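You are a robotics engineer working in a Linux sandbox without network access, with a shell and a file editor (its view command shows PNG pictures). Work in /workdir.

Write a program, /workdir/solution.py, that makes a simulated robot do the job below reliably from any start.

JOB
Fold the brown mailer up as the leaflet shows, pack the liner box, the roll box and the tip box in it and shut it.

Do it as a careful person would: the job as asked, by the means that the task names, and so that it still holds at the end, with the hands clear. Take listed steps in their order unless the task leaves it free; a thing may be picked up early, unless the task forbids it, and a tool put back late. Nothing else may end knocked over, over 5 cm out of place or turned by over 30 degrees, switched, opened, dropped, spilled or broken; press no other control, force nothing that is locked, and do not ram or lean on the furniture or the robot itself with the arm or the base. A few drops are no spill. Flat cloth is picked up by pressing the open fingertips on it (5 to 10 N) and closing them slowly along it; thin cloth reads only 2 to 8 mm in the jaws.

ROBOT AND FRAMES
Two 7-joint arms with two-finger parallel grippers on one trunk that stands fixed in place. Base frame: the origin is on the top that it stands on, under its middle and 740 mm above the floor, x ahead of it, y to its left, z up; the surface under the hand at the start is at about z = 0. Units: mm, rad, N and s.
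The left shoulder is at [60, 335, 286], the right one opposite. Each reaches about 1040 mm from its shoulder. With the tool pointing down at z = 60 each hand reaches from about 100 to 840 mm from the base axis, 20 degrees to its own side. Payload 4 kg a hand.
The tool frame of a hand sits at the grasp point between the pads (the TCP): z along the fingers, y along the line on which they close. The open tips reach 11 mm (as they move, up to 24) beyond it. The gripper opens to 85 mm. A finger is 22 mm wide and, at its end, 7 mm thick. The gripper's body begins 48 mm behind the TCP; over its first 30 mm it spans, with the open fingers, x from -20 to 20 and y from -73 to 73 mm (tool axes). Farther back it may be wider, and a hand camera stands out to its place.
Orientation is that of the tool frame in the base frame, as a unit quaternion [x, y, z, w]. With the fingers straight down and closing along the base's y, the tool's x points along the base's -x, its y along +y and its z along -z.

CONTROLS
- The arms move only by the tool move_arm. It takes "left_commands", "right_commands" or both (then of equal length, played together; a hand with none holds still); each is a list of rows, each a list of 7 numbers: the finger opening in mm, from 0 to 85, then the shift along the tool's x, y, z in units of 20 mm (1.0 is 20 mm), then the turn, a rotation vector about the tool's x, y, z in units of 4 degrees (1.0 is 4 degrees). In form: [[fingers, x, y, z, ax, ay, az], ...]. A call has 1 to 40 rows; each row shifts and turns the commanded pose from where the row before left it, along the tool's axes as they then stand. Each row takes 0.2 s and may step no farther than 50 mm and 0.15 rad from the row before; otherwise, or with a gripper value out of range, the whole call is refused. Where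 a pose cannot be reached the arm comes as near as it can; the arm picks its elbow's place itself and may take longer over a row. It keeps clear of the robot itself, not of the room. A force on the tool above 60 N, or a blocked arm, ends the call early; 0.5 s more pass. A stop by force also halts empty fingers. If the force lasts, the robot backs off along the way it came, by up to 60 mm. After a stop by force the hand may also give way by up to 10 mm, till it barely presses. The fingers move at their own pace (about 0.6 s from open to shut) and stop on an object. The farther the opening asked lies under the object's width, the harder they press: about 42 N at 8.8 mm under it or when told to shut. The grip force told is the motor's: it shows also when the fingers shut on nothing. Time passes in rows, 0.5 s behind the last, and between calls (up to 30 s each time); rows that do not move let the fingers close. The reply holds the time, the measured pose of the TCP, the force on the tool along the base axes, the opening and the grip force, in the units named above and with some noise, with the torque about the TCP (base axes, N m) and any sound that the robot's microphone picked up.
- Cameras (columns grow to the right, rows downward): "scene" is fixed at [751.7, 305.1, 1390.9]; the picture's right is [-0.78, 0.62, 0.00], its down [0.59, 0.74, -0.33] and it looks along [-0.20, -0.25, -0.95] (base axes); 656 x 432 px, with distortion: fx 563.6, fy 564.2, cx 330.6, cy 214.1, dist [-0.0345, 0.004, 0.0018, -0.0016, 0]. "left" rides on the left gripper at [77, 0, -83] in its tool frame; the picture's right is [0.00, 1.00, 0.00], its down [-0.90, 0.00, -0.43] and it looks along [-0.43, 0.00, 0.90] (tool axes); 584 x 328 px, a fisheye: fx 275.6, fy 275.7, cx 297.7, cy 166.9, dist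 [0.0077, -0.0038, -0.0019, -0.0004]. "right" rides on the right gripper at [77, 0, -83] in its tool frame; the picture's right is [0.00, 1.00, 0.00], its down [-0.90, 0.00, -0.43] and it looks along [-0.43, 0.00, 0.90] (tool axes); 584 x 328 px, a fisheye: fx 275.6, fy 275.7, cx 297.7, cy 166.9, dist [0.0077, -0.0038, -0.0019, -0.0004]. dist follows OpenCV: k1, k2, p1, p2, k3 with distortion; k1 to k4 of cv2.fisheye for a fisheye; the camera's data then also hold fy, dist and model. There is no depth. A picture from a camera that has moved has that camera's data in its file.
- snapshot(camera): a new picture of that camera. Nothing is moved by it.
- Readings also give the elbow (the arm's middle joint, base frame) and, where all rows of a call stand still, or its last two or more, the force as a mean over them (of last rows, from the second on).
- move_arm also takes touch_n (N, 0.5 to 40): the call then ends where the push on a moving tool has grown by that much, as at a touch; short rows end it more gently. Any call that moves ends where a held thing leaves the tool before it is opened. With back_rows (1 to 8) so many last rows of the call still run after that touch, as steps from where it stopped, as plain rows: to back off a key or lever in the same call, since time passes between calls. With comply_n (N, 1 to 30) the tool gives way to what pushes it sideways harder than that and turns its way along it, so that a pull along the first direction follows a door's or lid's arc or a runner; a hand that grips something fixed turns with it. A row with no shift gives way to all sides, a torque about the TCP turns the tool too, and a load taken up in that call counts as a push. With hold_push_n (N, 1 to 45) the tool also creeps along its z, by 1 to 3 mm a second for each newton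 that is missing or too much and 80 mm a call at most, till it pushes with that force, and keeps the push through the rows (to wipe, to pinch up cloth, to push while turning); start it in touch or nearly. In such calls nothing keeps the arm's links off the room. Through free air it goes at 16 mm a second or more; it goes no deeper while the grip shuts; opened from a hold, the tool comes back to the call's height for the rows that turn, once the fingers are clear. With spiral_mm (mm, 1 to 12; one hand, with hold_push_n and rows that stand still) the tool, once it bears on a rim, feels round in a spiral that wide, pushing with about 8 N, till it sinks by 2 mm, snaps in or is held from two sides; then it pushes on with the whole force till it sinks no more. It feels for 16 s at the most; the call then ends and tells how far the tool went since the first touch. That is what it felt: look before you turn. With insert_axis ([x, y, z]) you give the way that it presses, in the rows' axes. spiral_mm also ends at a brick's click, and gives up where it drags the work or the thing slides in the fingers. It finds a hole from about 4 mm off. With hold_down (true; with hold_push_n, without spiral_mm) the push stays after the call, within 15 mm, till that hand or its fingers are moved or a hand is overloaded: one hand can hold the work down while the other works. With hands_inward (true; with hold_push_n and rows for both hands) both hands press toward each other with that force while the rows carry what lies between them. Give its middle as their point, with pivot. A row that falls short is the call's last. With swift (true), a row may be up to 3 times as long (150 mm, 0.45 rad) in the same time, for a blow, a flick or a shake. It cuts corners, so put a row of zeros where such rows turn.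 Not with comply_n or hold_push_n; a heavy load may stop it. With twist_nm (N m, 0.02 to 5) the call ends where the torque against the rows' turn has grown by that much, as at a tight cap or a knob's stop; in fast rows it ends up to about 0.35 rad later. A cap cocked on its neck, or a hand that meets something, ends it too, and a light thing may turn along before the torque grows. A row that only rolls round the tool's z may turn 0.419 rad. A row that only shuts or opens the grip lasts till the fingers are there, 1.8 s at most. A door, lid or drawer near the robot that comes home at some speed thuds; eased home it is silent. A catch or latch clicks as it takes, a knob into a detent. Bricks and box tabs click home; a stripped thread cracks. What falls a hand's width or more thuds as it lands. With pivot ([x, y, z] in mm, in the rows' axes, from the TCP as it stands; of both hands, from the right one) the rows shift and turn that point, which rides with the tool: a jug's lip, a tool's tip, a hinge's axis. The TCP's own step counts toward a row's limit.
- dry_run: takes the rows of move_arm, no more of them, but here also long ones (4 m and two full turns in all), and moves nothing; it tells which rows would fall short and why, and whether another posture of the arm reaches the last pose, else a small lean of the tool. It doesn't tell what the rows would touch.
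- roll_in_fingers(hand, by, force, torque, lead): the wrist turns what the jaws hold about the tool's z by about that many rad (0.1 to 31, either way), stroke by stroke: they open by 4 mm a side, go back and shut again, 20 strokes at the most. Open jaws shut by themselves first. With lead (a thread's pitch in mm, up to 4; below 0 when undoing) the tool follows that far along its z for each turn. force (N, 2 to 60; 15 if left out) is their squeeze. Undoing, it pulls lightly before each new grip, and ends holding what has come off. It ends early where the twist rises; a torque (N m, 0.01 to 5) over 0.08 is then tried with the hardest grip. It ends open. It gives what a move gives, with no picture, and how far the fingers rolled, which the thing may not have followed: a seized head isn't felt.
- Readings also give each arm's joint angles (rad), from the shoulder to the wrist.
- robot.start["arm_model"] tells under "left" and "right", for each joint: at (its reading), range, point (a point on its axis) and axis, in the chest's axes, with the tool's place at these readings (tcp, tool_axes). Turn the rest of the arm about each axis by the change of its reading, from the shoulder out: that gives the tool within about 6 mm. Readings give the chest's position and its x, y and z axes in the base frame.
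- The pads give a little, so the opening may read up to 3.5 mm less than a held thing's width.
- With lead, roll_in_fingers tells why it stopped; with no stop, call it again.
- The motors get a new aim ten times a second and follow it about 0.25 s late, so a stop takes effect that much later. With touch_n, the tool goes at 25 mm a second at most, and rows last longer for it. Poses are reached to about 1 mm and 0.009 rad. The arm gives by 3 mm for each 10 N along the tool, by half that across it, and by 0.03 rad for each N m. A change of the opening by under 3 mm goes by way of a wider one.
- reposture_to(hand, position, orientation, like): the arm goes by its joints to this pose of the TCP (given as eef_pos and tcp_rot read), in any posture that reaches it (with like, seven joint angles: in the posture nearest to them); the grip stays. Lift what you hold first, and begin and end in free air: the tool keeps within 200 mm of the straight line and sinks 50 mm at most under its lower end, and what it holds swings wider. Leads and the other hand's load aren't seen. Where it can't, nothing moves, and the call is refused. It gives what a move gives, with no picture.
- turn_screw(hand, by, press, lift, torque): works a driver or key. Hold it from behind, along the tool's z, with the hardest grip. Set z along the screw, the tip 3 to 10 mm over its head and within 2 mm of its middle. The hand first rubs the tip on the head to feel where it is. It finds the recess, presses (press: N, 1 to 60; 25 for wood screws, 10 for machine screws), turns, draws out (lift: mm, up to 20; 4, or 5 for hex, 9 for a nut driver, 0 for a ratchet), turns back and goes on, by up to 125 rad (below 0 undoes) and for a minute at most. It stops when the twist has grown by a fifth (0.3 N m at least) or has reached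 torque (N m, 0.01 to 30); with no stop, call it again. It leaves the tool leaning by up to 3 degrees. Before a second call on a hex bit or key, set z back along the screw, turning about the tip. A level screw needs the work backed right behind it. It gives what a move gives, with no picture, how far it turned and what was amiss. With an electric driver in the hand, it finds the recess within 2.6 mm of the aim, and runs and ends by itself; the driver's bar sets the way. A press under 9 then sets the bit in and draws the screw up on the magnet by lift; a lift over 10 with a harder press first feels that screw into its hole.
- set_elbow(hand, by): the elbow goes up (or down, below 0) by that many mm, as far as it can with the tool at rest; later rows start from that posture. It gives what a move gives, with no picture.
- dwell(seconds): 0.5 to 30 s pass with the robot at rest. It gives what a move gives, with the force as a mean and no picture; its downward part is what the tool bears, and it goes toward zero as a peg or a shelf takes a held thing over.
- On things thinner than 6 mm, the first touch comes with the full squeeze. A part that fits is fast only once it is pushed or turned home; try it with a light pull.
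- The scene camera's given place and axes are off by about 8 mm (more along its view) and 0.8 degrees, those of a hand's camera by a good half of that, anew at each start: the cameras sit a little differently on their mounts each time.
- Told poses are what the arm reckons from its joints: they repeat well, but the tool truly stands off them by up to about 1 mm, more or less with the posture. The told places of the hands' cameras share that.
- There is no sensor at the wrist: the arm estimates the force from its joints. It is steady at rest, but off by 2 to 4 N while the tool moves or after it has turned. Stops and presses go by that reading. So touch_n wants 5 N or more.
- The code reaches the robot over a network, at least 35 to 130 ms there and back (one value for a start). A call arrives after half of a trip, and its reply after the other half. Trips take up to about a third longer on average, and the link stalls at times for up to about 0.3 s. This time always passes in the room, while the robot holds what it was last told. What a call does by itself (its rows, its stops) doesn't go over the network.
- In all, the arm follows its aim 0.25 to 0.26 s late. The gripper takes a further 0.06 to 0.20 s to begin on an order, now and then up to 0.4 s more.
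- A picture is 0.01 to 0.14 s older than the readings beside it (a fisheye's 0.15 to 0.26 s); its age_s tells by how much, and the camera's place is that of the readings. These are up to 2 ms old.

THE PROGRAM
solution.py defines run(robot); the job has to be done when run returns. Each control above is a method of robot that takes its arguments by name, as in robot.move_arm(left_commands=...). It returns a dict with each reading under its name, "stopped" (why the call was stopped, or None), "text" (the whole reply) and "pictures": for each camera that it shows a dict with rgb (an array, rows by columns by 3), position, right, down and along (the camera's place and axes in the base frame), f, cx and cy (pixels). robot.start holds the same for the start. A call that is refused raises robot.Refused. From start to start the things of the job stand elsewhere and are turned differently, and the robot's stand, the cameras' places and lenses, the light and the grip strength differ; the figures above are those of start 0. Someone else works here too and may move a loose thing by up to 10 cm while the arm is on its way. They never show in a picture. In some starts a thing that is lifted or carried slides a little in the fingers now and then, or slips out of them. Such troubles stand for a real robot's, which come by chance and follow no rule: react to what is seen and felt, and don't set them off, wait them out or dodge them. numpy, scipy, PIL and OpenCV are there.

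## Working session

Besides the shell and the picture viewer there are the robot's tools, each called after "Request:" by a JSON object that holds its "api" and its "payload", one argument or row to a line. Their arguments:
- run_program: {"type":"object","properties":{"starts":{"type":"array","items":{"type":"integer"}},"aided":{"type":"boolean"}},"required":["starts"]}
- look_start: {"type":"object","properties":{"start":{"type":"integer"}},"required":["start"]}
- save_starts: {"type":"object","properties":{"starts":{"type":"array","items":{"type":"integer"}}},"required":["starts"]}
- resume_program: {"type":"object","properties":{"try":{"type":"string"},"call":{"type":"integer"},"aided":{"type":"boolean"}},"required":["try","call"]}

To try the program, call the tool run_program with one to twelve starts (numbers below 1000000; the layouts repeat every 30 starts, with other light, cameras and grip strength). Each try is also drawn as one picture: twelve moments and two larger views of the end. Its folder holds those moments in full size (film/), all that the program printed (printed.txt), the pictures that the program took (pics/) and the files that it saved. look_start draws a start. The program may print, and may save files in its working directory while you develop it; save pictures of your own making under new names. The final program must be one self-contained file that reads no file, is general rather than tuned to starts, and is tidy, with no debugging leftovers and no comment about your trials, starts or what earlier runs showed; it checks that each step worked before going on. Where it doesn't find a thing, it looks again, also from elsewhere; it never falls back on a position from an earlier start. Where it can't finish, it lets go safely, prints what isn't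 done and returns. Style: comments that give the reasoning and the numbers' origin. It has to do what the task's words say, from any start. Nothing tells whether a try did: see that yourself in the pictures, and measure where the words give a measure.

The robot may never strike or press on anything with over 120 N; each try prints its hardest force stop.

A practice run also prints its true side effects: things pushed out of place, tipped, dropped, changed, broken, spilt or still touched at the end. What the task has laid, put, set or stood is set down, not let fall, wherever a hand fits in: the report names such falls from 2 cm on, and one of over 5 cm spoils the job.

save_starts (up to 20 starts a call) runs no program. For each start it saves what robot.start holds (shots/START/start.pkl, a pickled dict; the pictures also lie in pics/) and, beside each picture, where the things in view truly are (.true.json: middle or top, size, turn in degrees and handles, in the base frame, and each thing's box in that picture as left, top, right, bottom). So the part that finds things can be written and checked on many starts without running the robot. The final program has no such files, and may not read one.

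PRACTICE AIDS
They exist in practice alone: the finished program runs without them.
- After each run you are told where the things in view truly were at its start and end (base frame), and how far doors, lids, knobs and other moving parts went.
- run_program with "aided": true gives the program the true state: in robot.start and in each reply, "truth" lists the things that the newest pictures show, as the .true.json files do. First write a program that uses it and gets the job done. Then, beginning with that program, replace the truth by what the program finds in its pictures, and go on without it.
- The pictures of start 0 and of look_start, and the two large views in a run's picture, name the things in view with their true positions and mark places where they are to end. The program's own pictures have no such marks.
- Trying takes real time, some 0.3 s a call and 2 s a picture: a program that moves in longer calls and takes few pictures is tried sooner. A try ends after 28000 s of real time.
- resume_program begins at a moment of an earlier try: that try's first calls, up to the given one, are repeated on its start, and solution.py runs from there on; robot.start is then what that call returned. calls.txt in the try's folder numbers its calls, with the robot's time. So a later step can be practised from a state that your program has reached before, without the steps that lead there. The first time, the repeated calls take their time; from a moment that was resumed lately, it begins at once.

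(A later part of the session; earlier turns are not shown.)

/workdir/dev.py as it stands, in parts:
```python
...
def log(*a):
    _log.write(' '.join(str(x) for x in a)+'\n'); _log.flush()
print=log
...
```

Request:
{"api": "run_program", "payload": {
  "starts": [21,12,11,15,18,23,27,1],
  "aided": true
}}

```text
start 21: the program ran to its end; ended at 1142 s after 347 calls; force stops 0; side effects: none; picture: runs/049_start21/film.png
truly, at the start (base frame, mm): brown mailer middle [416.0, 159.0, 2.0], turned 130.0 degrees; liner box middle [39.0, 121.0, 8.0], turned 95.0 degrees; brown mailer inside top [413.0, 156.0, 3.0], turned 130.0 degrees; roll box middle [192.0, 385.0, 8.0], turned 0.0 degrees; tip box middle [668.0, -297.0, 8.0], turned 50.0 degrees; brown mailer left back ear middle [424.0, 6.0, 2.0], turned to 0.0 degrees (shut 90.0, open 0.0); brown mailer left lid wing middle [347.0, -49.0, 2.0], turned to 0.0 degrees (shut 90.0, open 0.0); brown mailer back wall middle [344.0, 97.0, 2.0], turned to -0.0 degrees (shut 90.0, open 0.0); brown mailer lid middle [273.0, 37.0, 2.0], turned to -0.0 degrees (shut 90.0, open 0.0); brown mailer left outer wall middle [503.0, 57.0, 2.0], turned to -0.0 degrees (shut 90.0, open 0.0); brown mailer left wall top middle [528.0, 27.0, 2.0], turned to 0.0 degrees (shut 90.0, open 0.0); brown mailer tuck flap middle [205.0, -21.0, 2.0], turned to -0.0 degrees (shut 90.0, open 0.0); brown mailer left inner wall middle [553.0, -2.0, 2.0], turned to 0.0 degrees (shut 90.0, open 0.0); brown mailer right front ear middle [408.0, 312.0, 2.0], turned to -0.0 degrees (shut 90.0, open 0.0); brown mailer right lid wing middle [199.0, 124.0, 2.0], turned to 0.0 degrees (shut 90.0, open 0.0); brown mailer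 right back ear middle [266.0, 191.0, 2.0], turned to 0.0 degrees (shut 90.0, open 0.0)
truly, at the end (base frame, mm): brown mailer left wall top middle [337.0, 100.0, 73.0], turned to 90.3 degrees (shut 90.0, open 0.0); brown mailer right wall top middle [326.0, -90.0, 73.0], turned to 90.2 degrees (shut 90.0, open 0.0); brown mailer left lid wing middle [337.0, 90.0, 44.0], turned to 93.4 degrees (shut 90.0, open 0.0); brown mailer right lid wing middle [328.0, -80.0, 44.0], turned to 93.3 degrees (shut 90.0, open 0.0); brown mailer lid middle [332.0, 5.0, 71.0], turned to 90.9 degrees (shut 90.0, open 0.0); brown mailer left outer wall middle [337.0, 103.0, 37.0], turned to 89.6 degrees (shut 90.0, open 0.0); brown mailer left inner wall middle [336.0, 96.0, 38.0], turned to 89.1 degrees (shut 90.0, open 0.0); brown mailer right outer wall middle [326.0, -93.0, 37.0], turned to 89.6 degrees (shut 90.0, open 0.0); brown mailer right inner wall middle [327.0, -86.0, 38.0], turned to 89.2 degrees (shut 90.0, open 0.0); brown mailer tuck flap middle [275.0, 8.0, 36.0], turned to 88.7 degrees (shut 90.0, open 0.0); brown mailer front wall middle [272.0, 8.0, 37.0], turned to 89.2 degrees (shut 90.0, open 0.0); brown mailer back wall middle [390.0, 2.0, 37.0], turned to 91.1 degrees (shut 90.0, open 0.0); leaflet middle [533.0, -459.0, 133.0], turned 152.0 degrees
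truly, parts that move: brown mailer left back ear turns from 90 (shut) to 0 (open) degrees: 0 at the start, -32.5 to 143 on the way, 89.5 at the end; brown mailer left lid wing turns from 90 (shut) to 0 (open) degrees: 0 at the start, 0 to 156.8 on the way, 93.4 at the end; brown mailer back wall turns from 90 (shut) to 0 (open) degrees: -0 at the start, -0 to 148.2 on the way, 91.1 at the end; brown mailer lid turns from 90 (shut) to 0 (open) degrees: -0 at the start, -62.4 to 90.9 on the way, 90.9 at the end; brown mailer left outer wall turns from 90 (shut) to 0 (open) degrees: -0 at the start, -0.1 to 90.4 on the way, 89.6 at the end; brown mailer left wall top turns from 90 (shut) to 0 (open) degrees: 0 at the start, -0.1 to 94 on the way, 90.3 at the end; brown mailer tuck flap turns from 90 (shut) to 0 (open) degrees: -0 at the start, -2.1 to 116.6 on the way, 88.7 at the end; brown mailer left inner wall turns from 90 (shut) to 0 (open) degrees: 0 at the start, 0 to 132.5 on the way, 89.1 at the end

start 12: the program ran to its end; ended at 1183 s after 374 calls; force stops 0; side effects: none; picture: runs/049_start12/film.png
truly, at the start (base frame, mm): brown mailer middle [434.0, -169.0, 2.0], turned 143.0 degrees; liner box middle [317.0, 144.0, 8.0], turned 165.0 degrees; brown mailer inside top [432.0, -173.0, 3.0], turned 143.0 degrees; roll box middle [133.0, -33.0, 8.0], turned 31.0 degrees; tip box middle [551.0, -423.0, 8.0], turned -148.0 degrees; brown mailer right front ear middle [393.0, -22.0, 2.0], turned to -0.0 degrees (shut 90.0, open 0.0); brown mailer front wall middle [491.0, -94.0, 2.0], turned to 0.0 degrees (shut 90.0, open 0.0); brown mailer left lid wing middle [413.0, -387.0, 2.0], turned to 0.0 degrees (shut 90.0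, open 0.0); brown mailer right outer wall middle [327.0, -89.0, 2.0], turned to -0.0 degrees (shut 90.0, open 0.0); brown mailer left back ear middle [476.0, -317.0, 2.0], turned to 0.0 degrees (shut 90.0, open 0.0); brown mailer right wall top middle [296.0, -65.0, 2.0], turned to 0.0 degrees (shut 90.0, open 0.0); brown mailer lid middle [322.0, -319.0, 2.0], turned to -0.0 degrees (shut 90.0, open 0.0); brown mailer tuck flap middle [268.0, -391.0, 2.0], turned to -0.0 degrees (shut 90.0, open 0.0); brown mailer right inner wall middle [266.0, -43.0, 2.0], turned to 0.0 degrees (shut 90.0, open 0.0); brown mailer back wall middle [378.0, -245.0, 2.0], turned to -0.0 degrees (shut 90.0, open 0.0); brown mailer left front ear middle [587.0, -168.0, 2.0], turned to -0.0 degrees (shut 90.0, open 0.0)
truly, at the end (base frame, mm): brown mailer left wall top middle [339.0, 103.0, 73.0], turned to 90.7 degrees (shut 90.0, open 0.0); brown mailer right wall top middle [330.0, -87.0, 72.0], turned to 92.1 degrees (shut 90.0, open 0.0); brown mailer left lid wing middle [339.0, 93.0, 44.0], turned to 93.2 degrees (shut 90.0, open 0.0); brown mailer right lid wing middle [331.0, -77.0, 44.0], turned to 94.5 degrees (shut 90.0, open 0.0); brown mailer lid middle [334.0, 8.0, 70.0], turned to 91.0 degrees (shut 90.0, open 0.0); brown mailer left outer wall middle [339.0, 106.0, 37.0], turned to 89.6 degrees (shut 90.0, open 0.0); brown mailer left inner wall middle [339.0, 99.0, 37.0], turned to 88.7 degrees (shut 90.0, open 0.0); brown mailer right outer wall middle [329.0, -90.0, 37.0], turned to 89.6 degrees (shut 90.0, open 0.0); brown mailer right inner wall middle [330.0, -83.0, 37.0], turned to 87.3 degrees (shut 90.0, open 0.0); brown mailer tuck flap middle [278.0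, 11.0, 36.0], turned to 88.7 degrees (shut 90.0, open 0.0); brown mailer front wall middle [275.0, 11.0, 37.0], turned to 89.2 degrees (shut 90.0, open 0.0); brown mailer back wall middle [392.0, 5.0, 37.0], turned to 91.1 degrees (shut 90.0, open 0.0)
truly, parts that move: brown mailer right front ear turns from 90 (shut) to 0 (open) degrees: -0 at the start, -39.1 to 150.7 on the way, 89.5 at the end; brown mailer front wall turns from 90 (shut) to 0 (open) degrees: 0 at the start, 0 to 149.7 on the way, 89.2 at the end; brown mailer left lid wing turns from 90 (shut) to 0 (open) degrees: 0 at the start, -0.4 to 156.7 on the way, 93.2 at the end; brown mailer right outer wall turns from 90 (shut) to 0 (open) degrees: -0 at the start, -0.1 to 90.4 on the way, 89.6 at the end; brown mailer left back ear turns from 90 (shut) to 0 (open) degrees: 0 at the start, -28.2 to 142.6 on the way, 89.5 at the end; brown mailer right wall top turns from 90 (shut) to 0 (open) degrees: 0 at the start, 0 to 94 on the way, 92.1 at the end; brown mailer lid turns from 90 (shut) to 0 (open) degrees: -0 at the start, -60.8 to 91 on the way, 91 at the end; brown mailer tuck flap turns from 90 (shut) to 0 (open) degrees: -0 at the start, -2.1 to 114.6 on the way, 88.7 at the end

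start 11: the program ran to its end; ended at 1201 s after 364 calls; force stops 0; side effects: none; picture: runs/049_start11/film.png
truly, at the start (base frame, mm): brown mailer middle [369.0, -13.0, 2.0], turned 115.0 degrees; liner box middle [121.0, 201.0, 8.0], turned -179.0 degrees; brown mailer inside top [366.0, -14.0, 3.0], turned 115.0 degrees; roll box middle [225.0, 287.0, 8.0], turned -65.0 degrees; tip box middle [806.0, -302.0, 8.0], turned -6.0 degrees; brown mailer left wall top middle [443.0, -169.0, 2.0], turned to 0.0 degrees (shut 90.0, open 0.0); brown mailer left outer wall middle [427.0, -134.0, 2.0], turned to -0.0 degrees (shut 90.0, open 0.0); brown mailer left inner wall middle [459.0, -204.0, 2.0], turned to 0.0 degrees (shut 90.0, open 0.0); brown mailer left back ear middle [337.0, -162.0, 2.0], turned to 0.0 degrees (shut 90.0, open 0.0); brown mailer left front ear middle [505.0, -83.0, 2.0], turned to -0.0 degrees (shut 90.0, open 0.0); brown mailer right front ear middle [402.0, 137.0, 2.0], turned to -0.0 degrees (shut 90.0, open 0.0); brown mailer left lid wing middle [248.0, -195.0, 2.0], turned to 0.0 degrees (shut 90.0, open 0.0); brown mailer back wall middle [284.0, -53.0, 2.0], turned to -0.0 degrees (shut 90.0, open 0.0); brown mailer front wall middle [455.0, 28.0, 2.0], turned to 0.0 degrees (shut 90.0, open 0.0); brown mailer right inner wall middle [280.0, 178.0, 2.0], turned to 0.0 degrees (shut 90.0, open 0.0); brown mailer right wall top middle [296.0, 144.0, 2.0], turned to 0.0 degrees (shut 90.0, open 0.0)
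truly, at the end (base frame, mm): brown mailer middle [334.0, -9.0, 2.0], turned -89.0 degrees; brown mailer right wall top middle [335.0, -105.0, 72.0], turned to 91.6 degrees (shut 90.0, open 0.0); brown mailer left wall top middle [333.0, 86.0, 73.0], turned to 90.4 degrees (shut 90.0, open 0.0); brown mailer right lid wing middle [336.0, -95.0, 45.0], turned to 93.3 degrees (shut 90.0, open 0.0); brown mailer lid middle [334.0, -9.0, 71.0], turned to 90.1 degrees (shut 90.0, open 0.0); brown mailer left lid wing middle [334.0, 76.0, 45.0], turned to 94.2 degrees (shut 90.0, open 0.0); brown mailer right outer wall middle [335.0, -108.0, 37.0], turned to 89.6 degrees (shut 90.0, open 0.0); brown mailer right inner wall middle [335.0, -101.0, 37.0], turned to 87.8 degrees (shut 90.0, open 0.0); brown mailer left outer wall middle [333.0, 89.0, 37.0], turned to 89.6 degrees (shut 90.0, open 0.0); brown mailer left inner wall middle [333.0, 82.0, 38.0], turned to 89.0 degrees (shut 90.0, open 0.0); brown mailer tuck flap middle [278.0, -10.0, 38.0], turned to 89.5 degrees (shut 90.0, open 0.0); brown mailer front wall middle [274.0, -10.0, 37.0], turned to 88.4 degrees (shut 90.0, open 0.0); brown mailer back wall middle [393.0, -9.0, 37.0], turned to 91.1 degrees (shut 90.0, open 0.0)
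truly, parts that move: brown mailer left wall top turns from 90 (shut) to 0 (open) degrees: 0 at the start, -0.1 to 93.8 on the way, 90.4 at the end; brown mailer left outer wall turns from 90 (shut) to 0 (open) degrees: -0 at the start, -0.1 to 90.4 on the way, 89.6 at the end; brown mailer left inner wall turns from 90 (shut) to 0 (open) degrees: 0 at the start, -0.1 to 137.6 on the way, 89 at the end; brown mailer left back ear turns from 90 (shut) to 0 (open) degrees: 0 at the start, -34 to 142.7 on the way, 89.5 at the end; brown mailer left front ear turns from 90 (shut) to 0 (open) degrees: -0 at the start, -38.8 to 149.3 on the way, 89.5 at the end; brown mailer right front ear turns from 90 (shut) to 0 (open) degrees: -0 at the start, -38.8 to 150.4 on the way, 89.5 at the end; brown mailer left lid wing turns from 90 (shut) to 0 (open) degrees: 0 at the start, 0 to 158.1 on the way, 94.2 at the end; brown mailer back wall turns from 90 (shut) to 0 (open) degrees: -0 at the start, -0 to 148.5 on the way, 91.1 at the end

start 15: the program ran to its end; ended at 1172 s after 368 calls; force stops 0; side effects: none; picture: runs/049_start15/film.png
truly, at the start (base frame, mm): brown mailer middle [461.0, -206.0, 2.0], turned 59.0 degrees; liner box middle [460.0, 267.0, 8.0], turned -120.0 degrees; brown mailer inside top [457.0, -204.0, 3.0], turned 59.0 degrees; roll box middle [371.0, 94.0, 8.0], turned -50.0 degrees; tip box middle [504.0, -520.0, 8.0], turned -146.0 degrees; brown mailer right back ear middle [444.0, -54.0, 2.0], turned to 0.0 degrees (shut 90.0, open 0.0); brown mailer right lid wing middle [359.0, -12.0, 2.0], turned to 0.0 degrees (shut 90.0, open 0.0); brown mailer right inner wall middle [570.0, -25.0, 2.0], turned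 to 0.0 degrees (shut 90.0, open 0.0); brown mailer right wall top middle [550.0, -58.0, 2.0], turned to 0.0 degrees (shut 90.0, open 0.0); brown mailer right outer wall middle [530.0, -91.0, 2.0], turned to -0.0 degrees (shut 90.0, open 0.0); brown mailer back wall middle [380.0, -157.0, 2.0], turned to -0.0 degrees (shut 90.0, open 0.0); brown mailer lid middle [300.0, -110.0, 2.0], turned to -0.0 degrees (shut 90.0, open 0.0); brown mailer right front ear middle [603.0, -150.0, 2.0], turned to -0.0 degrees (shut 90.0, open 0.0); brown mailer left front ear middle [478.0, -358.0, 2.0], turned to -0.0 degrees (shut 90.0, open 0.0); brown mailer tuck flap middle [224.0, -64.0, 2.0], turned to -0.0 degrees (shut 90.0, open 0.0); brown mailer left wall top middle [372.0, -354.0, 2.0], turned to 0.0 degrees (shut 90.0, open 0.0)
truly, at the end (base frame, mm): brown mailer middle [340.0, -9.0, 2.0], turned -89.0 degrees; brown mailer right wall top middle [341.0, -104.0, 73.0], turned to 84.7 degrees (shut 90.0, open 0.0); brown mailer left wall top middle [338.0, 86.0, 73.0], turned to 90.5 degrees (shut 90.0, open 0.0); brown mailer right lid wing middle [342.0, -95.0, 45.0], turned to 92.8 degrees (shut 90.0, open 0.0); brown mailer lid middle [340.0, -9.0, 71.0], turned to 90.4 degrees (shut 90.0, open 0.0); brown mailer left lid wing middle [339.0, 76.0, 45.0], turned to 93.2 degrees (shut 90.0, open 0.0); brown mailer right inner wall middle [341.0, -101.0, 38.0], turned to 94.7 degrees (shut 90.0, open 0.0); brown mailer right outer wall middle [341.0, -108.0, 37.0], turned to 89.6 degrees (shut 90.0, open 0.0); brown mailer left outer wall middle [338.0, 89.0, 37.0], turned to 89.6 degrees (shut 90.0, open 0.0); brown mailer left inner wall middle [338.0, 82.0,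 38.0], turned to 88.9 degrees (shut 90.0, open 0.0); brown mailer tuck flap middle [283.0, -10.0, 37.0], turned to 89.2 degrees (shut 90.0, open 0.0); brown mailer front wall middle [280.0, -10.0, 37.0], turned to 88.7 degrees (shut 90.0, open 0.0); brown mailer back wall middle [398.0, -8.0, 37.0], turned to 91.1 degrees (shut 90.0, open 0.0)
truly, parts that move: brown mailer right back ear turns from 90 (shut) to 0 (open) degrees: 0 at the start, -32.1 to 143.9 on the way, 89.5 at the end; brown mailer right lid wing turns from 90 (shut) to 0 (open) degrees: 0 at the start, 0 to 156 on the way, 92.8 at the end; brown mailer right inner wall turns from 90 (shut) to 0 (open) degrees: 0 at the start, 0 to 137.9 on the way, 94.7 at the end; brown mailer right wall top turns from 90 (shut) to 0 (open) degrees: 0 at the start, 0 to 86.5 on the way, 84.7 at the end; brown mailer right outer wall turns from 90 (shut) to 0 (open) degrees: -0 at the start, -0.1 to 90.4 on the way, 89.6 at the end; brown mailer back wall turns from 90 (shut) to 0 (open) degrees: -0 at the start, -0 to 148.1 on the way, 91.1 at the end; brown mailer lid turns from 90 (shut) to 0 (open) degrees: -0 at the start, -61.2 to 90.4 on the way, 90.4 at the end; brown mailer right front ear turns from 90 (shut) to 0 (open) degrees: -0 at the start, -37 to 151.9 on the way, 89.5 at the end

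start 18: the program ran to its end; ended at 1188 s after 376 calls; force stops 0; side effects: none; picture: runs/049_start18/film.png
truly, at the start (base frame, mm): brown mailer middle [418.0, -176.0, 2.0], turned 104.0 degrees; liner box middle [163.0, 22.0, 8.0], turned 106.0 degrees; brown mailer inside top [414.0, -177.0, 3.0], turned 104.0 degrees; roll box middle [221.0, 116.0, 8.0], turned -77.0 degrees; tip box middle [723.0, -428.0, 8.0], turned -26.0 degrees; brown mailer left inner wall middle [470.0, -380.0, 2.0], turned to 0.0 degrees (shut 90.0, open 0.0); brown mailer left wall top middle [460.0, -343.0, 2.0], turned to 0.0 degrees (shut 90.0, open 0.0); brown mailer left outer wall middle [451.0, -306.0, 2.0], turned to -0.0 degrees (shut 90.0, open 0.0); brown mailer right front ear middle [479.0, -35.0, 2.0], turned to -0.0 degrees (shut 90.0, open 0.0); brown mailer left back ear middle [357.0, -316.0, 2.0], turned to 0.0 degrees (shut 90.0, open 0.0); brown mailer left front ear middle [538.0, -271.0, 2.0], turned to -0.0 degrees (shut 90.0, open 0.0); brown mailer front wall middle [510.0, -153.0, 2.0], turned to 0.0 degrees (shut 90.0, open 0.0); brown mailer right outer wall middle [386.0, -46.0, 2.0], turned to -0.0 degrees (shut 90.0, open 0.0); brown mailer left lid wing middle [264.0, -331.0, 2.0], turned to 0.0 degrees (shut 90.0, open 0.0); brown mailer right wall top middle [376.0, -8.0, 2.0], turned to 0.0 degrees (shut 90.0, open 0.0); leaflet middle [498.0, -649.0, 133.0], turned 148.0 degrees
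truly, at the end (base frame, mm): brown mailer left wall top middle [342.0, 104.0, 73.0], turned to 90.4 degrees (shut 90.0, open 0.0); brown mailer right wall top middle [332.0, -87.0, 72.0], turned to 91.7 degrees (shut 90.0, open 0.0); brown mailer left lid wing middle [342.0, 93.0, 45.0], turned to 94.2 degrees (shut 90.0, open 0.0); brown mailer lid middle [337.0, 8.0, 71.0], turned to 90.0 degrees (shut 90.0, open 0.0); brown mailer right lid wing middle [333.0, -77.0, 45.0], turned to 93.3 degrees (shut 90.0, open 0.0); brown mailer left outer wall middle [342.0, 107.0, 37.0], turned to 89.6 degrees (shut 90.0, open 0.0); brown mailer left inner wall middle [341.0, 100.0, 38.0], turned to 89.0 degrees (shut 90.0, open 0.0); brown mailer right outer wall middle [332.0, -90.0, 37.0], turned to 89.6 degrees (shut 90.0, open 0.0); brown mailer right inner wall middle [332.0, -83.0, 37.0], turned to 87.7 degrees (shut 90.0, open 0.0); brown mailer tuck flap middle [280.0, 11.0, 38.0], turned to 89.6 degrees (shut 90.0, open 0.0); brown mailer front wall middle [277.0, 12.0, 37.0], turned to 88.9 degrees (shut 90.0, open 0.0); brown mailer back wall middle [395.0, 6.0, 37.0], turned to 91.1 degrees (shut 90.0, open 0.0)
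truly, parts that move: brown mailer left inner wall turns from 90 (shut) to 0 (open) degrees: 0 at the start, -0.1 to 137.5 on the way, 89 at the end; brown mailer left wall top turns from 90 (shut) to 0 (open) degrees: 0 at the start, -0.1 to 93.8 on the way, 90.4 at the end; brown mailer left outer wall turns from 90 (shut) to 0 (open) degrees: -0 at the start, -0.1 to 90.4 on the way, 89.6 at the end; brown mailer right front ear turns from 90 (shut) to 0 (open) degrees: -0 at the start, -37.4 to 148.2 on the way, 89.5 at the end; brown mailer left back ear turns from 90 (shut) to 0 (open) degrees: 0 at the start, -33.3 to 143.2 on the way, 89.5 at the end; brown mailer left front ear turns from 90 (shut) to 0 (open) degrees: -0 at the start, -37.4 to 150.3 on the way, 89.5 at the end; brown mailer front wall turns from 90 (shut) to 0 (open) degrees: 0 at the start, 0 to 149.3 on the way, 88.9 at the end; brown mailer right outer wall turns from 90 (shut) to 0 (open) degrees: -0 at the start, -0.1 to 90.4 on the way, 89.6 at the end

start 23: the program ran to its end; ended at 1196 s after 365 calls; force stops 0; side effects: none; picture: runs/049_start23/film.png
truly, at the start (base frame, mm): brown mailer middle [509.0, -80.0, 2.0], turned 120.0 degrees; liner box middle [172.0, 30.0, 8.0], turned 78.0 degrees; brown mailer inside top [505.0, -82.0, 3.0], turned 120.0 degrees; roll box middle [95.0, 165.0, 8.0], turned 154.0 degrees; tip box middle [754.0, -200.0, 8.0], turned -105.0 degrees; brown mailer right front ear middle [530.0, 72.0, 2.0], turned to -0.0 degrees (shut 90.0, open 0.0); brown mailer left back ear middle [488.0, -231.0, 2.0], turned to 0.0 degrees (shut 90.0, open 0.0); brown mailer left lid wing middle [402.0, -271.0, 2.0], turned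 to 0.0 degrees (shut 90.0, open 0.0); brown mailer right inner wall middle [405.0, 104.0, 2.0], turned to 0.0 degrees (shut 90.0, open 0.0); brown mailer right wall top middle [424.0, 71.0, 2.0], turned to 0.0 degrees (shut 90.0, open 0.0); brown mailer left outer wall middle [575.0, -196.0, 2.0], turned to -0.0 degrees (shut 90.0, open 0.0); brown mailer right outer wall middle [443.0, 37.0, 2.0], turned to -0.0 degrees (shut 90.0, open 0.0); brown mailer left wall top middle [594.0, -230.0, 2.0], turned to 0.0 degrees (shut 90.0, open 0.0); brown mailer left inner wall middle [613.0, -263.0, 2.0], turned to 0.0 degrees (shut 90.0, open 0.0); brown mailer back wall middle [427.0, -126.0, 2.0], turned to -0.0 degrees (shut 90.0, open 0.0); brown mailer lid middle [346.0, -172.0, 2.0], turned to -0.0 degrees (shut 90.0, open 0.0)
truly, at the end (base frame, mm): brown mailer left wall top middle [339.0, 103.0, 72.0], turned to 91.0 degrees (shut 90.0, open 0.0); brown mailer right wall top middle [330.0, -87.0, 72.0], turned to 92.3 degrees (shut 90.0, open 0.0); brown mailer left lid wing middle [339.0, 93.0, 45.0], turned to 94.0 degrees (shut 90.0, open 0.0); brown mailer lid middle [335.0, 8.0, 71.0], turned to 90.3 degrees (shut 90.0, open 0.0); brown mailer right lid wing middle [331.0, -77.0, 45.0], turned to 93.0 degrees (shut 90.0, open 0.0); brown mailer left outer wall middle [339.0, 107.0, 37.0], turned to 89.6 degrees (shut 90.0, open 0.0); brown mailer left inner wall middle [339.0, 100.0, 37.0], turned to 88.4 degrees (shut 90.0, open 0.0); brown mailer right outer wall middle [330.0, -90.0, 37.0], turned to 89.6 degrees (shut 90.0, open 0.0); brown mailer right inner wall middle [330.0, -83.0, 37.0], turned to 87.1 degrees (shut 90.0, open 0.0); brown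 mailer tuck flap middle [278.0, 11.0, 38.0], turned to 89.3 degrees (shut 90.0, open 0.0); brown mailer front wall middle [275.0, 11.0, 37.0], turned to 88.7 degrees (shut 90.0, open 0.0); brown mailer back wall middle [393.0, 6.0, 37.0], turned to 91.1 degrees (shut 90.0, open 0.0)
truly, parts that move: brown mailer right front ear turns from 90 (shut) to 0 (open) degrees: -0 at the start, -38.9 to 149.3 on the way, 89.5 at the end; brown mailer left back ear turns from 90 (shut) to 0 (open) degrees: 0 at the start, -27.9 to 145 on the way, 89.5 at the end; brown mailer left lid wing turns from 90 (shut) to 0 (open) degrees: 0 at the start, 0 to 157.9 on the way, 94 at the end; brown mailer right inner wall turns from 90 (shut) to 0 (open) degrees: 0 at the start, 0 to 137.7 on the way, 87.1 at the end; brown mailer right wall top turns from 90 (shut) to 0 (open) degrees: 0 at the start, 0 to 94.2 on the way, 92.3 at the end; brown mailer left outer wall turns from 90 (shut) to 0 (open) degrees: -0 at the start, -0.1 to 90.4 on the way, 89.6 at the end; brown mailer right outer wall turns from 90 (shut) to 0 (open) degrees: -0 at the start, -0.1 to 90.4 on the way, 89.6 at the end; brown mailer left wall top turns from 90 (shut) to 0 (open) degrees: 0 at the start, -0.1 to 94 on the way, 91 at the end

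start 27: the program ran to its end; ended at 1390 s after 411 calls; force stops 0; side effects: none; picture: runs/049_start27/film.png
truly, at the start (base frame, mm): brown mailer middle [315.0, -7.0, 2.0], turned -126.0 degrees; liner box middle [215.0, 253.0, 8.0], turned -14.0 degrees; brown mailer inside top [318.0, -10.0, 3.0], turned -126.0 degrees; roll box middle [52.0, 146.0, 8.0], turned 5.0 degrees; tip box middle [642.0, -301.0, 8.0], turned 150.0 degrees; brown mailer tuck flap middle [539.0, -169.0, 2.0], turned to -0.0 degrees (shut 90.0, open 0.0); brown mailer right lid wing middle [400.0, -209.0, 2.0], turned to 0.0 degrees (shut 90.0, open 0.0); brown mailer lid middle [467.0, -117.0, 2.0], turned to -0.0 degrees (shut 90.0, open 0.0); brown mailer left inner wall middle [438.0, 164.0, 2.0], turned to -0.0 degrees (shut 90.0, open 0.0); brown mailer left wall top middle [416.0, 133.0, 2.0], turned to -0.0 degrees (shut 90.0, open 0.0); brown mailer left outer wall middle [393.0, 101.0, 2.0], turned to -0.0 degrees (shut 90.0, open 0.0); brown mailer left front ear middle [310.0, 146.0, 2.0], turned to -0.0 degrees (shut 90.0, open 0.0); brown mailer left back ear middle [461.0, 37.0, 2.0], turned to 0.0 degrees (shut 90.0, open 0.0); brown mailer right back ear middle [319.0, -160.0, 2.0], turned to 0.0 degrees (shut 90.0, open 0.0); brown mailer back wall middle [391.0, -63.0, 2.0], turned to -0.0 degrees (shut 90.0, open 0.0); brown mailer left lid wing middle [533.0, -25.0, 2.0], turned to 0.0 degrees (shut 90.0, open 0.0)
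truly, at the end (base frame, mm): brown mailer middle [350.0, 9.0, 2.0], turned -89.0 degrees; brown mailer tuck flap middle [282.0, 8.0, 127.0], turned to 52.7 degrees (shut 90.0, open 0.0); brown mailer left lid wing middle [343.0, 94.0, 83.0], turned to 94.0 degrees (shut 90.0, open 0.0); brown mailer right lid wing middle [347.0, -77.0, 83.0], turned to 92.2 degrees (shut 90.0, open 0.0); brown mailer left wall top middle [348.0, 104.0, 73.0], turned to 90.2 degrees (shut 90.0, open 0.0); brown mailer lid middle [360.0, 10.0, 105.0], turned to 54.8 degrees (shut 90.0, open 0.0); brown mailer right wall top middle [352.0, -86.0, 72.0], turned to 91.3 degrees (shut 90.0, open 0.0); brown mailer left outer wall middle [348.0, 108.0, 37.0], turned to 89.6 degrees (shut 90.0, open 0.0); brown mailer right outer wall middle [352.0, -89.0, 37.0], turned to 89.6 degrees (shut 90.0, open 0.0); brown mailer front wall middle [292.0, 8.0, 37.0], turned to 91.1 degrees (shut 90.0, open 0.0); brown mailer back wall middle [408.0, 11.0, 37.0], turned to 91.1 degrees (shut 90.0, open 0.0)
truly, parts that move: brown mailer tuck flap turns from 90 (shut) to 0 (open) degrees: -0 at the start, -2 to 113.7 on the way, 52.7 at the end; brown mailer right lid wing turns from 90 (shut) to 0 (open) degrees: 0 at the start, 0 to 155.2 on the way, 92.2 at the end; brown mailer lid turns from 90 (shut) to 0 (open) degrees: -0 at the start, -62.3 to 86.5 on the way, 54.8 at the end; brown mailer left inner wall turns from 90 (shut) to 0 (open) degrees: -0 at the start, -0.1 to 137.4 on the way, 89.2 at the end; brown mailer left wall top turns from 90 (shut) to 0 (open) degrees: -0 at the start, -0.1 to 93.8 on the way, 90.2 at the end; brown mailer left outer wall turns from 90 (shut) to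 0 (open) degrees: -0 at the start, -0.1 to 90.4 on the way, 89.6 at the end; brown mailer left front ear turns from 90 (shut) to 0 (open) degrees: -0 at the start, -38.2 to 151.3 on the way, 89.5 at the end; brown mailer left back ear turns from 90 (shut) to 0 (open) degrees: 0 at the start, -32.4 to 143.1 on the way, 89.5 at the end

start 1: the program ran to its end; ended at 1211 s after 376 calls; force stops 0; side effects: none; picture: runs/049_start1/film.png
truly, at the start (base frame, mm): brown mailer middle [485.0, -69.0, 2.0], turned 108.0 degrees; liner box middle [282.0, 117.0, 8.0], turned -31.0 degrees; brown mailer inside top [481.0, -70.0, 3.0], turned 108.0 degrees; roll box middle [190.0, 224.0, 8.0], turned -11.0 degrees; tip box middle [753.0, -335.0, 8.0], turned -122.0 degrees; brown mailer left back ear middle [434.0, -213.0, 2.0], turned to 0.0 degrees (shut 90.0, open 0.0); brown mailer back wall middle [395.0, -98.0, 2.0], turned to -0.0 degrees (shut 90.0, open 0.0); brown mailer left outer wall middle [526.0, -196.0, 2.0], turned to -0.0 degrees (shut 90.0, open 0.0); brown mailer right inner wall middle [420.0, 132.0, 2.0], turned to 0.0 degrees (shut 90.0, open 0.0); brown mailer left lid wing middle [342.0, -234.0, 2.0], turned to 0.0 degrees (shut 90.0, open 0.0); brown mailer right wall top middle [432.0, 96.0, 2.0], turned to 0.0 degrees (shut 90.0, open 0.0); brown mailer left wall top middle [538.0, -233.0, 2.0], turned to 0.0 degrees (shut 90.0, open 0.0); brown mailer lid middle [307.0, -126.0, 2.0], turned to -0.0 degrees (shut 90.0, open 0.0); brown mailer right outer wall middle [444.0, 59.0, 2.0], turned to -0.0 degrees (shut 90.0, open 0.0); brown mailer right front ear middle [536.0, 76.0, 2.0], turned to -0.0 degrees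 (shut 90.0, open 0.0); brown mailer left inner wall middle [550.0, -269.0, 2.0], turned to 0.0 degrees (shut 90.0, open 0.0)
truly, at the end (base frame, mm): brown mailer middle [338.0, 12.0, 2.0], turned -93.0 degrees; brown mailer left wall top middle [342.0, 107.0, 73.0], turned to 90.8 degrees (shut 90.0, open 0.0); brown mailer right wall top middle [334.0, -84.0, 72.0], turned to 92.0 degrees (shut 90.0, open 0.0); brown mailer left lid wing middle [342.0, 97.0, 45.0], turned to 94.0 degrees (shut 90.0, open 0.0); brown mailer lid middle [338.0, 12.0, 71.0], turned to 90.0 degrees (shut 90.0, open 0.0); brown mailer right lid wing middle [335.0, -74.0, 45.0], turned to 93.2 degrees (shut 90.0, open 0.0); brown mailer left outer wall middle [342.0, 110.0, 37.0], turned to 89.6 degrees (shut 90.0, open 0.0); brown mailer left inner wall middle [342.0, 103.0, 37.0], turned to 88.6 degrees (shut 90.0, open 0.0); brown mailer right outer wall middle [334.0, -87.0, 37.0], turned to 89.6 degrees (shut 90.0, open 0.0); brown mailer right inner wall middle [334.0, -80.0, 37.0], turned to 87.5 degrees (shut 90.0, open 0.0); brown mailer tuck flap middle [282.0, 14.0, 38.0], turned to 89.6 degrees (shut 90.0, open 0.0); brown mailer front wall middle [279.0, 14.0, 37.0], turned to 89.2 degrees (shut 90.0, open 0.0); brown mailer back wall middle [396.0, 9.0, 37.0], turned to 91.1 degrees (shut 90.0, open 0.0)
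truly, parts that move: brown mailer left back ear turns from 90 (shut) to 0 (open) degrees: 0 at the start, -30.5 to 144.6 on the way, 89.5 at the end; brown mailer back wall turns from 90 (shut) to 0 (open) degrees: -0 at the start, -0 to 147.8 on the way, 91.1 at the end; brown mailer left outer wall turns from 90 (shut) to 0 (open) degrees: -0 at the start, -0.1 to 90.4 on the way, 89.6 at the end; brown mailer right inner wall turns from 90 (shut) to 0 (open) degrees: 0 at the start, 0 to 133.9 on the way, 87.5 at the end; brown mailer left lid wing turns from 90 (shut) to 0 (open) degrees: 0 at the start, 0 to 158.5 on the way, 94 at the end; brown mailer right wall top turns from 90 (shut) to 0 (open) degrees: 0 at the start, 0 to 94.1 on the way, 92 at the end; brown mailer left wall top turns from 90 (shut) to 0 (open) degrees: 0 at the start, -0.1 to 94 on the way, 90.8 at the end; brown mailer lid turns from 90 (shut) to 0 (open) degrees: -0 at the start, -61.7 to 90 on the way, 90 at the end
```

```bash
cd /workdir; ./sm 049 150 | grep -vE "^===|held thing left|heard: click, click *$|^pack |^END"; cat runs/049_start27/log.txt | sed -E 's/ +/ /g; s/\[ /[/g; s/ \]/]/g' | awk '/^=== 7/{p=1} p' | grep -v look_from | cut -c1-160 | head -52
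```

```text
##### 049_start1
#226 L[-92 -20 46] F[0 -5 21] g10 R[92 7 30] F[1 1 -4] g20 fold_side | M[3 3 y1] RIW 130 RWT 35 TEXT stopped in row 4 (right hand): the held thing lef
##### 049_start11
#214 L[-93 -19 29] F[3 3 14] g10 R[90 4 34] F[-2 -1 0] g35 fold_side | M[2 3 y2] RIW 130 RWT 22 TEXT stopped in row 4 (right hand): the held thing lef
##### 049_start12
#39 !r sw-9 q3=-2.94 SET_ELBOW lift_elbow | M[1 -0 y-0] TEXT right hand out of reach, approached as far as the arm can: row 1
#220 L[-93 -20 24] F[-1 2 10] g10 R[91 1 33] F[0 -1 -2] g20 fold_side | M[2 0 y-0] RIW 131 RWT 33 TEXT stopped in row 3 (right hand): the held thing l
#259 !r sw-23 q1=-3.04 SET_ELBOW lift_elbow | M[-1 -2 y0] TEXT right hand out of reach, approached as far as the arm can: row 1
##### 049_start15
#219 L[-92 -20 46] F[0 2 18] g10 R[97 17 10] F[-1 -3 7] g10 fold_side | M[2 5 y1] RIW 98 RWT 83 TEXT heard: click, click stopped in row 7 (right hand)
##### 049_start18
#223 L[-93 -21 47] F[-5 -2 18] g9 R[90 1 34] F[1 2 0] g22 fold_side | M[2 0 y-0] RIW 132 RWT 28 TEXT stopped in row 4 (right hand): the held thing lef
##### 049_start21
#196 L[-93 -21 22] F[-1 1 12] g10 R[91 -1 34] F[3 3 2] g22 fold_side | M[2 -2 y-1 t1] RIW 133 RWT 29 TEXT stopped in row 3 (right hand): the held thin
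#197 L[-94 -20 22] F[-2 3 13] g10 R[91 11 28] F[0 -1 1] g19 fold_side | M[1 1 y0] RIW 129 RWT 38 TEXT stopped in row 2 (right hand): the held thing le
##### 049_start23
##### 049_start27
#201 L[-93 -20 46] F[0 -2 21] g10 R[92 6 32] F[1 1 -4] g20 fold_side | M[3 0 y-0 t1] RIW 130 RWT 34 TEXT stopped in row 4 (right hand): the held thing
ABORT GiveUp('Lid: no success in 4 tries') 
=== 7 fold the tuck flap after call 313 wall 2000
#314 L[-95 -32 85] F[-1 -2 2] g28 hold_wall | M[-1 -1 y0] 
#315 L[-95 -22 48] F[0 -1 1] g10 !l sw16 q4=2.44 hold_wall | M[0 -1 y0] LIW 89 
#316 L[-94 -21 46] F[-3 -3 21] g10 !l sw16 q4=2.44 hold_wall | M[1 -1 y0] 
#318 R[34 107 280] F[-1 1 -1] grip_tuck | M[1 -1 y0] 
#319 R[32 88 200] F[-1 1 -1] g3 grip_tuck | M[1 -1 y0] lid -9 
#320 R[31 128 167] F[0 -1 8] g3 fold_tuck | M[1 -1 y0] TF 97 lid -36 BW 85 
#321 dwell | M[1 -1 y-1] 
#322 R[31 76 196] F[0 -2 2] g3 fold_tuck | M[1 -1 y-1] TF 56 lid -7 
#323 R[33 25 247] F[1 -2 1] g40 fold_tuck | M[1 -1 y-1] 
#324 L[-95 -23 40] F[0 -2 2] g29 !l sw16 q4=2.44 leave_wall | M[1 -1 y-1] 
#325 L[-94 -57 124] F[-2 0 2] g29 leave_wall | M[1 -1 y-1] 
FIT 0.98 at [338.7 7.7] -92.8 true-est M[-1 -1 y-0] lid -16/-7 TF 58/56 RLW 94/92 LLW 96/94
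=== 8 shut the lid after call 331 wall 2138
#333 L[-102 -36 83] F[1 -1 2] shut_lid | M[-1 -1 y-0] 
#334 L[-102 -35 71] F[0 -3 25] !l sw24 q4=2.42 shut_lid | M[-1 -1 y-0] 
#336 R[37 58 258] F[-1 2 0] shut_lid | M[-1 -1 y-0] 
#337 R[37 58 178] F[-1 -1 0] shut_lid | M[-1 -1 y-0] 
#338 R[37 -35 158] F[1 0 0] g58 shut_lid | M[-1 -1 y-0] lid 41 
#339 R[38 -21 108] F[1 -3 3] g54 shut_lid | M[-1 -1 y-0] TF 113 lid 50 
#340 R[37 -24 96] F[1 -1 3] g54 shut_lid | M[-1 -1 y-0] lid 58 
#341 R[37 -48 90] F[1 2 3] g70 shut_lid | M[-1 -1 y-0] TF 64 lid 81 
#342 R[37 -47 83] F[1 4 10] g71 shut_lid | M[-1 -1 y-0] lid 86 TF 51 
#343 dwell | M[-1 -1 y-0] TF 48 
#344 R[38 -50 119] F[0 1 -1] g70 shut_lid | M[-1 -1 y-0] TF 51 lid 61 
#345 L[-103 -35 81] F[1 1 2] shut_lid | M[-1 -1 y-0] 
FIT 0.98 at [337.1 7.5] -93.0 true-est M[-2 1 y0] lid 55/54 TF 50/51 RLW 93/92 LLW 95/94
#353 L[-103 -35 83] F[0 1 2] shut_lid | M[-2 1 y0] BW 91 
#354 L[-102 -35 71] F[-2 -4 24] !l sw26 q4=2.43 shut_lid | M[-2 1 y0] 
#356 R[38 58 258] F[0 1 -1] shut_lid | M[-1 1 y0] 
#357 R[37 58 178] F[0 1 0] shut_lid | M[-1 1 y0] 
#358 R[38 -35 157] F[0 1 -1] g58 shut_lid | M[-1 1 y0] 
#359 R[38 -21 108] F[2 -7 3] g54 shut_lid | M[-2 5 y2] TF 99 lid 61 
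#360 R[38 -26 96] F[2 -7 2] g54 shut_lid | M[-2 6 y2] TF 87 lid 74 FW 91 
#361 R[38 -48 90] F[1 2 1] g70 shut_lid | M[-2 6 y2] TF 64 lid 85 
#362 R[38 -47 81] F[2 2 6] g72 shut_lid | M[-2 6 y2] TF 53 
#363 dwell | M[-2 6 y2] 
#364 R[39 -49 118] F[1 1 -1] g70 shut_lid | M[-2 6 y2] lid 63 
#365 L[-103 -35 81] F[1 1 0] shut_lid | M[-2 6 y2] LWT 90 
FIT 0.98 at [341.8 7.6] -91.3 true-est M[-1 1 y0] lid 55/55 TF 51/53 RLW 92/92 LLW 94/94
#373 L[-102 -35 82] F[1 1 0] shut_lid | M[-1 1 y0] 
#374 L[-102 -35 71] F[0 -3 24] !l sw23 q4=2.43 shut_lid | M[-1 1 y0] 
#376 R[37 59 258] F[0 0 -1] shut_lid | M[-1 1 y0] 
#377 R[37 58 178] F[-1 0 0] shut_lid | M[-1 1 y0] 
#378 R[37 -34 157] F[0 2 -1] g58 shut_lid | M[-0 1 y0] 
#379 R[38 -21 109] F[4 -7 3] g54 shut_lid | M[-1 2 y0] TF 93 lid 67 
#380 R[38 -26 97] F[3 -7 6] g54 shut_lid | M[-2 4 y1] TF 85 lid 75 
#381 R[38 -48 90] F[0 2 1] g70 shut_lid | M[-2 4 y1] TF 62 lid 86 
#382 R[38 -48 81] F[2 2 4] g72 shut_lid | M[-2 4 y1] TF 52 
#383 dwell | M[-2 4 y1] 
#384 R[37 -49 119] F[0 1 0] g70 shut_lid | M[-2 4 y1] lid 62 
#385 L[-103 -35 82] F[0 1 -1] shut_lid | M[-2 4 y1] 
```

```bash
cd /workdir && for d in runs/048_start{3,8,19,26} runs/049_*; do echo -n "${d#runs/} "; cat $d/log.txt | sed -E 's/ +/ /g; s/\[ /[/g; s/ \]/]/g' | awk '/^=== 8/{p=1} p' | grep " R\[.*shut_lid" | sed -n '3,7p' | sed -E 's/^#[0-9]+ R\[[0-9]+ /[/; s/ shut_lid \| / /; s/F\[/F/' | tr '\n' '|' | cut -c1-290; echo; done; python - <<'E'
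import re
for l in open('/workdir/runs/049_start27/log.txt'):
    if l.startswith('FIT'): last=l
    if l.startswith('=== 8'): print(last)
E
```

```text
048_start3 [-35 158] F0 0 1] g58 M[-0 1 y0] lid 42 |[-19 109] F0 -1 2] g55 M[-0 1 y0] TF 112 lid 49 |[-24 97] F-1 -1 4] g55 M[-0 1 y0] lid 58 |[-49 91] F-1 0 2] g71 M[-0 1 y0] TF 97 lid 81 |[-49 80] F-1 0 2] g70 M[-0 1 y0] lid 90 TF 90 |

048_start8 [-35 158] F1 2 0] g58 M[0 -2 y-0] lid 41 |[-19 108] F2 -1 2] g54 M[0 -2 y-0] TF 114 lid 50 |[-24 96] F0 2 1] g53 M[0 -1 y-0] lid 58 |[-48 90] F0 4 1] g70 M[0 -2 y-0] TF 97 lid 81 |[-49 80] F1 2 1] g70 M[0 -2 y-0] lid 90 TF 89 |

048_start19 [-34 159] F-2 -1 1] g58 M[0 -1 y-1] lid 41 |[-20 108] F0 -3 2] g54 M[0 -1 y-1] TF 113 lid 50 |[-25 96] F0 -2 3] g56 M[0 -1 y-1] TF 111 lid 58 |[-48 90] F0 2 3] g70 M[0 -1 y-1] TF 97 lid 81 |[-49 79] F-1 1 4] g70 M[0 -1 y-1] lid 90 TF 89 |

048_start26 [-34 158] F-1 2 -1] g58 M[-2 -0 y-1] lid 42 |[-19 109] F3 0 1] g53 M[-1 -0 y-1] TF 115 lid 49 |[-24 96] F3 1 2] g54 M[-1 -0 y-1] TF 113 lid 59 |[-48 90] F0 4 0] g71 M[-1 -0 y-1] TF 97 lid 82 |[-49 79] F1 2 1] g71 M[-1 -0 y-1] lid 91 TF 89 |

049_start1 [-35 158] F2 0 6] g58 M[-1 0 y0] lid 42 |[-20 109] F-1 -1 2] g54 M[-1 0 y0] TF 112 lid 51 |[-24 96] F1 1 3] g53 M[-1 0 y0] lid 59 |[-49 90] F1 4 4] g70 M[-1 0 y0] TF 98 lid 81 |[-49 80] F1 0 2] g70 M[-1 0 y0] lid 90 TF 90 |

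049_start11 [-35 158] F2 -2 -1] g58 M[1 1 y0] lid 42 |[-19 109] F2 -2 0] g54 M[1 1 y0] TF 112 lid 49 |[-24 97] F2 1 -1] g54 M[1 1 y0] lid 58 |[-48 90] F3 1 -1] g70 M[1 1 y0] TF 97 lid 81 |[-49 80] F3 0 2] g70 M[1 1 y0] lid 90 TF 90 |

049_start12 [-35 158] F0 -1 -1] g59 M[1 -0 y-1] lid 42 |[-20 108] F-1 -2 0] g54 M[1 -0 y-1] TF 115 lid 49 |[-24 96] F-1 1 1] g54 M[1 -0 y-1] lid 58 TEXT stopped in row 5 (right hand): the held thing left the tool; the commanded pose is now the measured one|[-25 95] F-1 1 1] g54 M[1 -0 y-1] TF 113 |[-5

049_start15 [-36 158] F0 0 2] g58 M[0 0 y-0] lid 42 |[-20 108] F1 -2 -1] g53 M[0 0 y-0] TF 112 lid 51 |[-24 96] F-1 1 2] g54 M[0 1 y-0] lid 59 |[-48 91] F0 2 2] g71 M[0 0 y-0] TF 97 lid 81 |[-50 79] F-1 0 1] g70 M[0 0 y-0] lid 90 TF 89 |

049_start18 [-35 158] F-3 0 0] g58 M[-0 -0 y-0] lid 42 |[-20 108] F-3 -4 1] g54 M[-0 -0 y-0] TF 113 lid 50 |[-24 96] F-3 0 4] g54 M[-0 -0 y-0] lid 58 |[-48 90] F-2 3 1] g70 M[-0 -0 y-0] TF 98 lid 81 |[-49 80] F-2 0 2] g70 M[-0 -0 y-0] lid 90 TF 90 |

049_start21 [-35 158] F-2 2 3] g58 M[2 -2 y-1] lid 41 RWT 90 |[-19 109] F-1 1 0] g55 M[2 -2 y-1] TF 116 lid 47 |[-24 97] F1 -2 1] g53 M[2 -2 y-1] lid 57 TEXT stopped in row 5 (right hand): the held thing left the tool; the commanded pose is now the measured one|[-23 95] F-4 -2 2] g53 M[2 -2 y-1] lid 5

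049_start23 [-35 158] F2 -1 5] g58 M[-1 -0 y-1] lid 42 |[-20 109] F2 -3 8] g53 M[0 -0 y-1] TF 112 lid 51 |[-24 96] F1 0 8] g52 M[0 -0 y-1] lid 60 |[-49 90] F1 1 7] g70 M[0 -0 y-1] TF 97 lid 81 |[-50 80] F3 0 6] g70 M[0 -0 y-1] lid 90 TF 89 |

049_start27 [-35 158] F1 0 0] g58 M[-1 -1 y-0] lid 41 |[-21 108] F1 -3 3] g54 M[-1 -1 y-0] TF 113 lid 50 |[-24 96] F1 -1 3] g54 M[-1 -1 y-0] lid 58 |[-48 90] F1 2 3] g70 M[-1 -1 y-0] TF 64 lid 81 |[-47 83] F1 4 10] g71 M[-1 -1 y-0] lid 86 TF 51 |

FIT 0.98 at [338.7   7.7] -92.8 true-est M[-1 -1 y-0] lid -16/-7 TF 58/56 RLW 94/92 LLW 96/94
```

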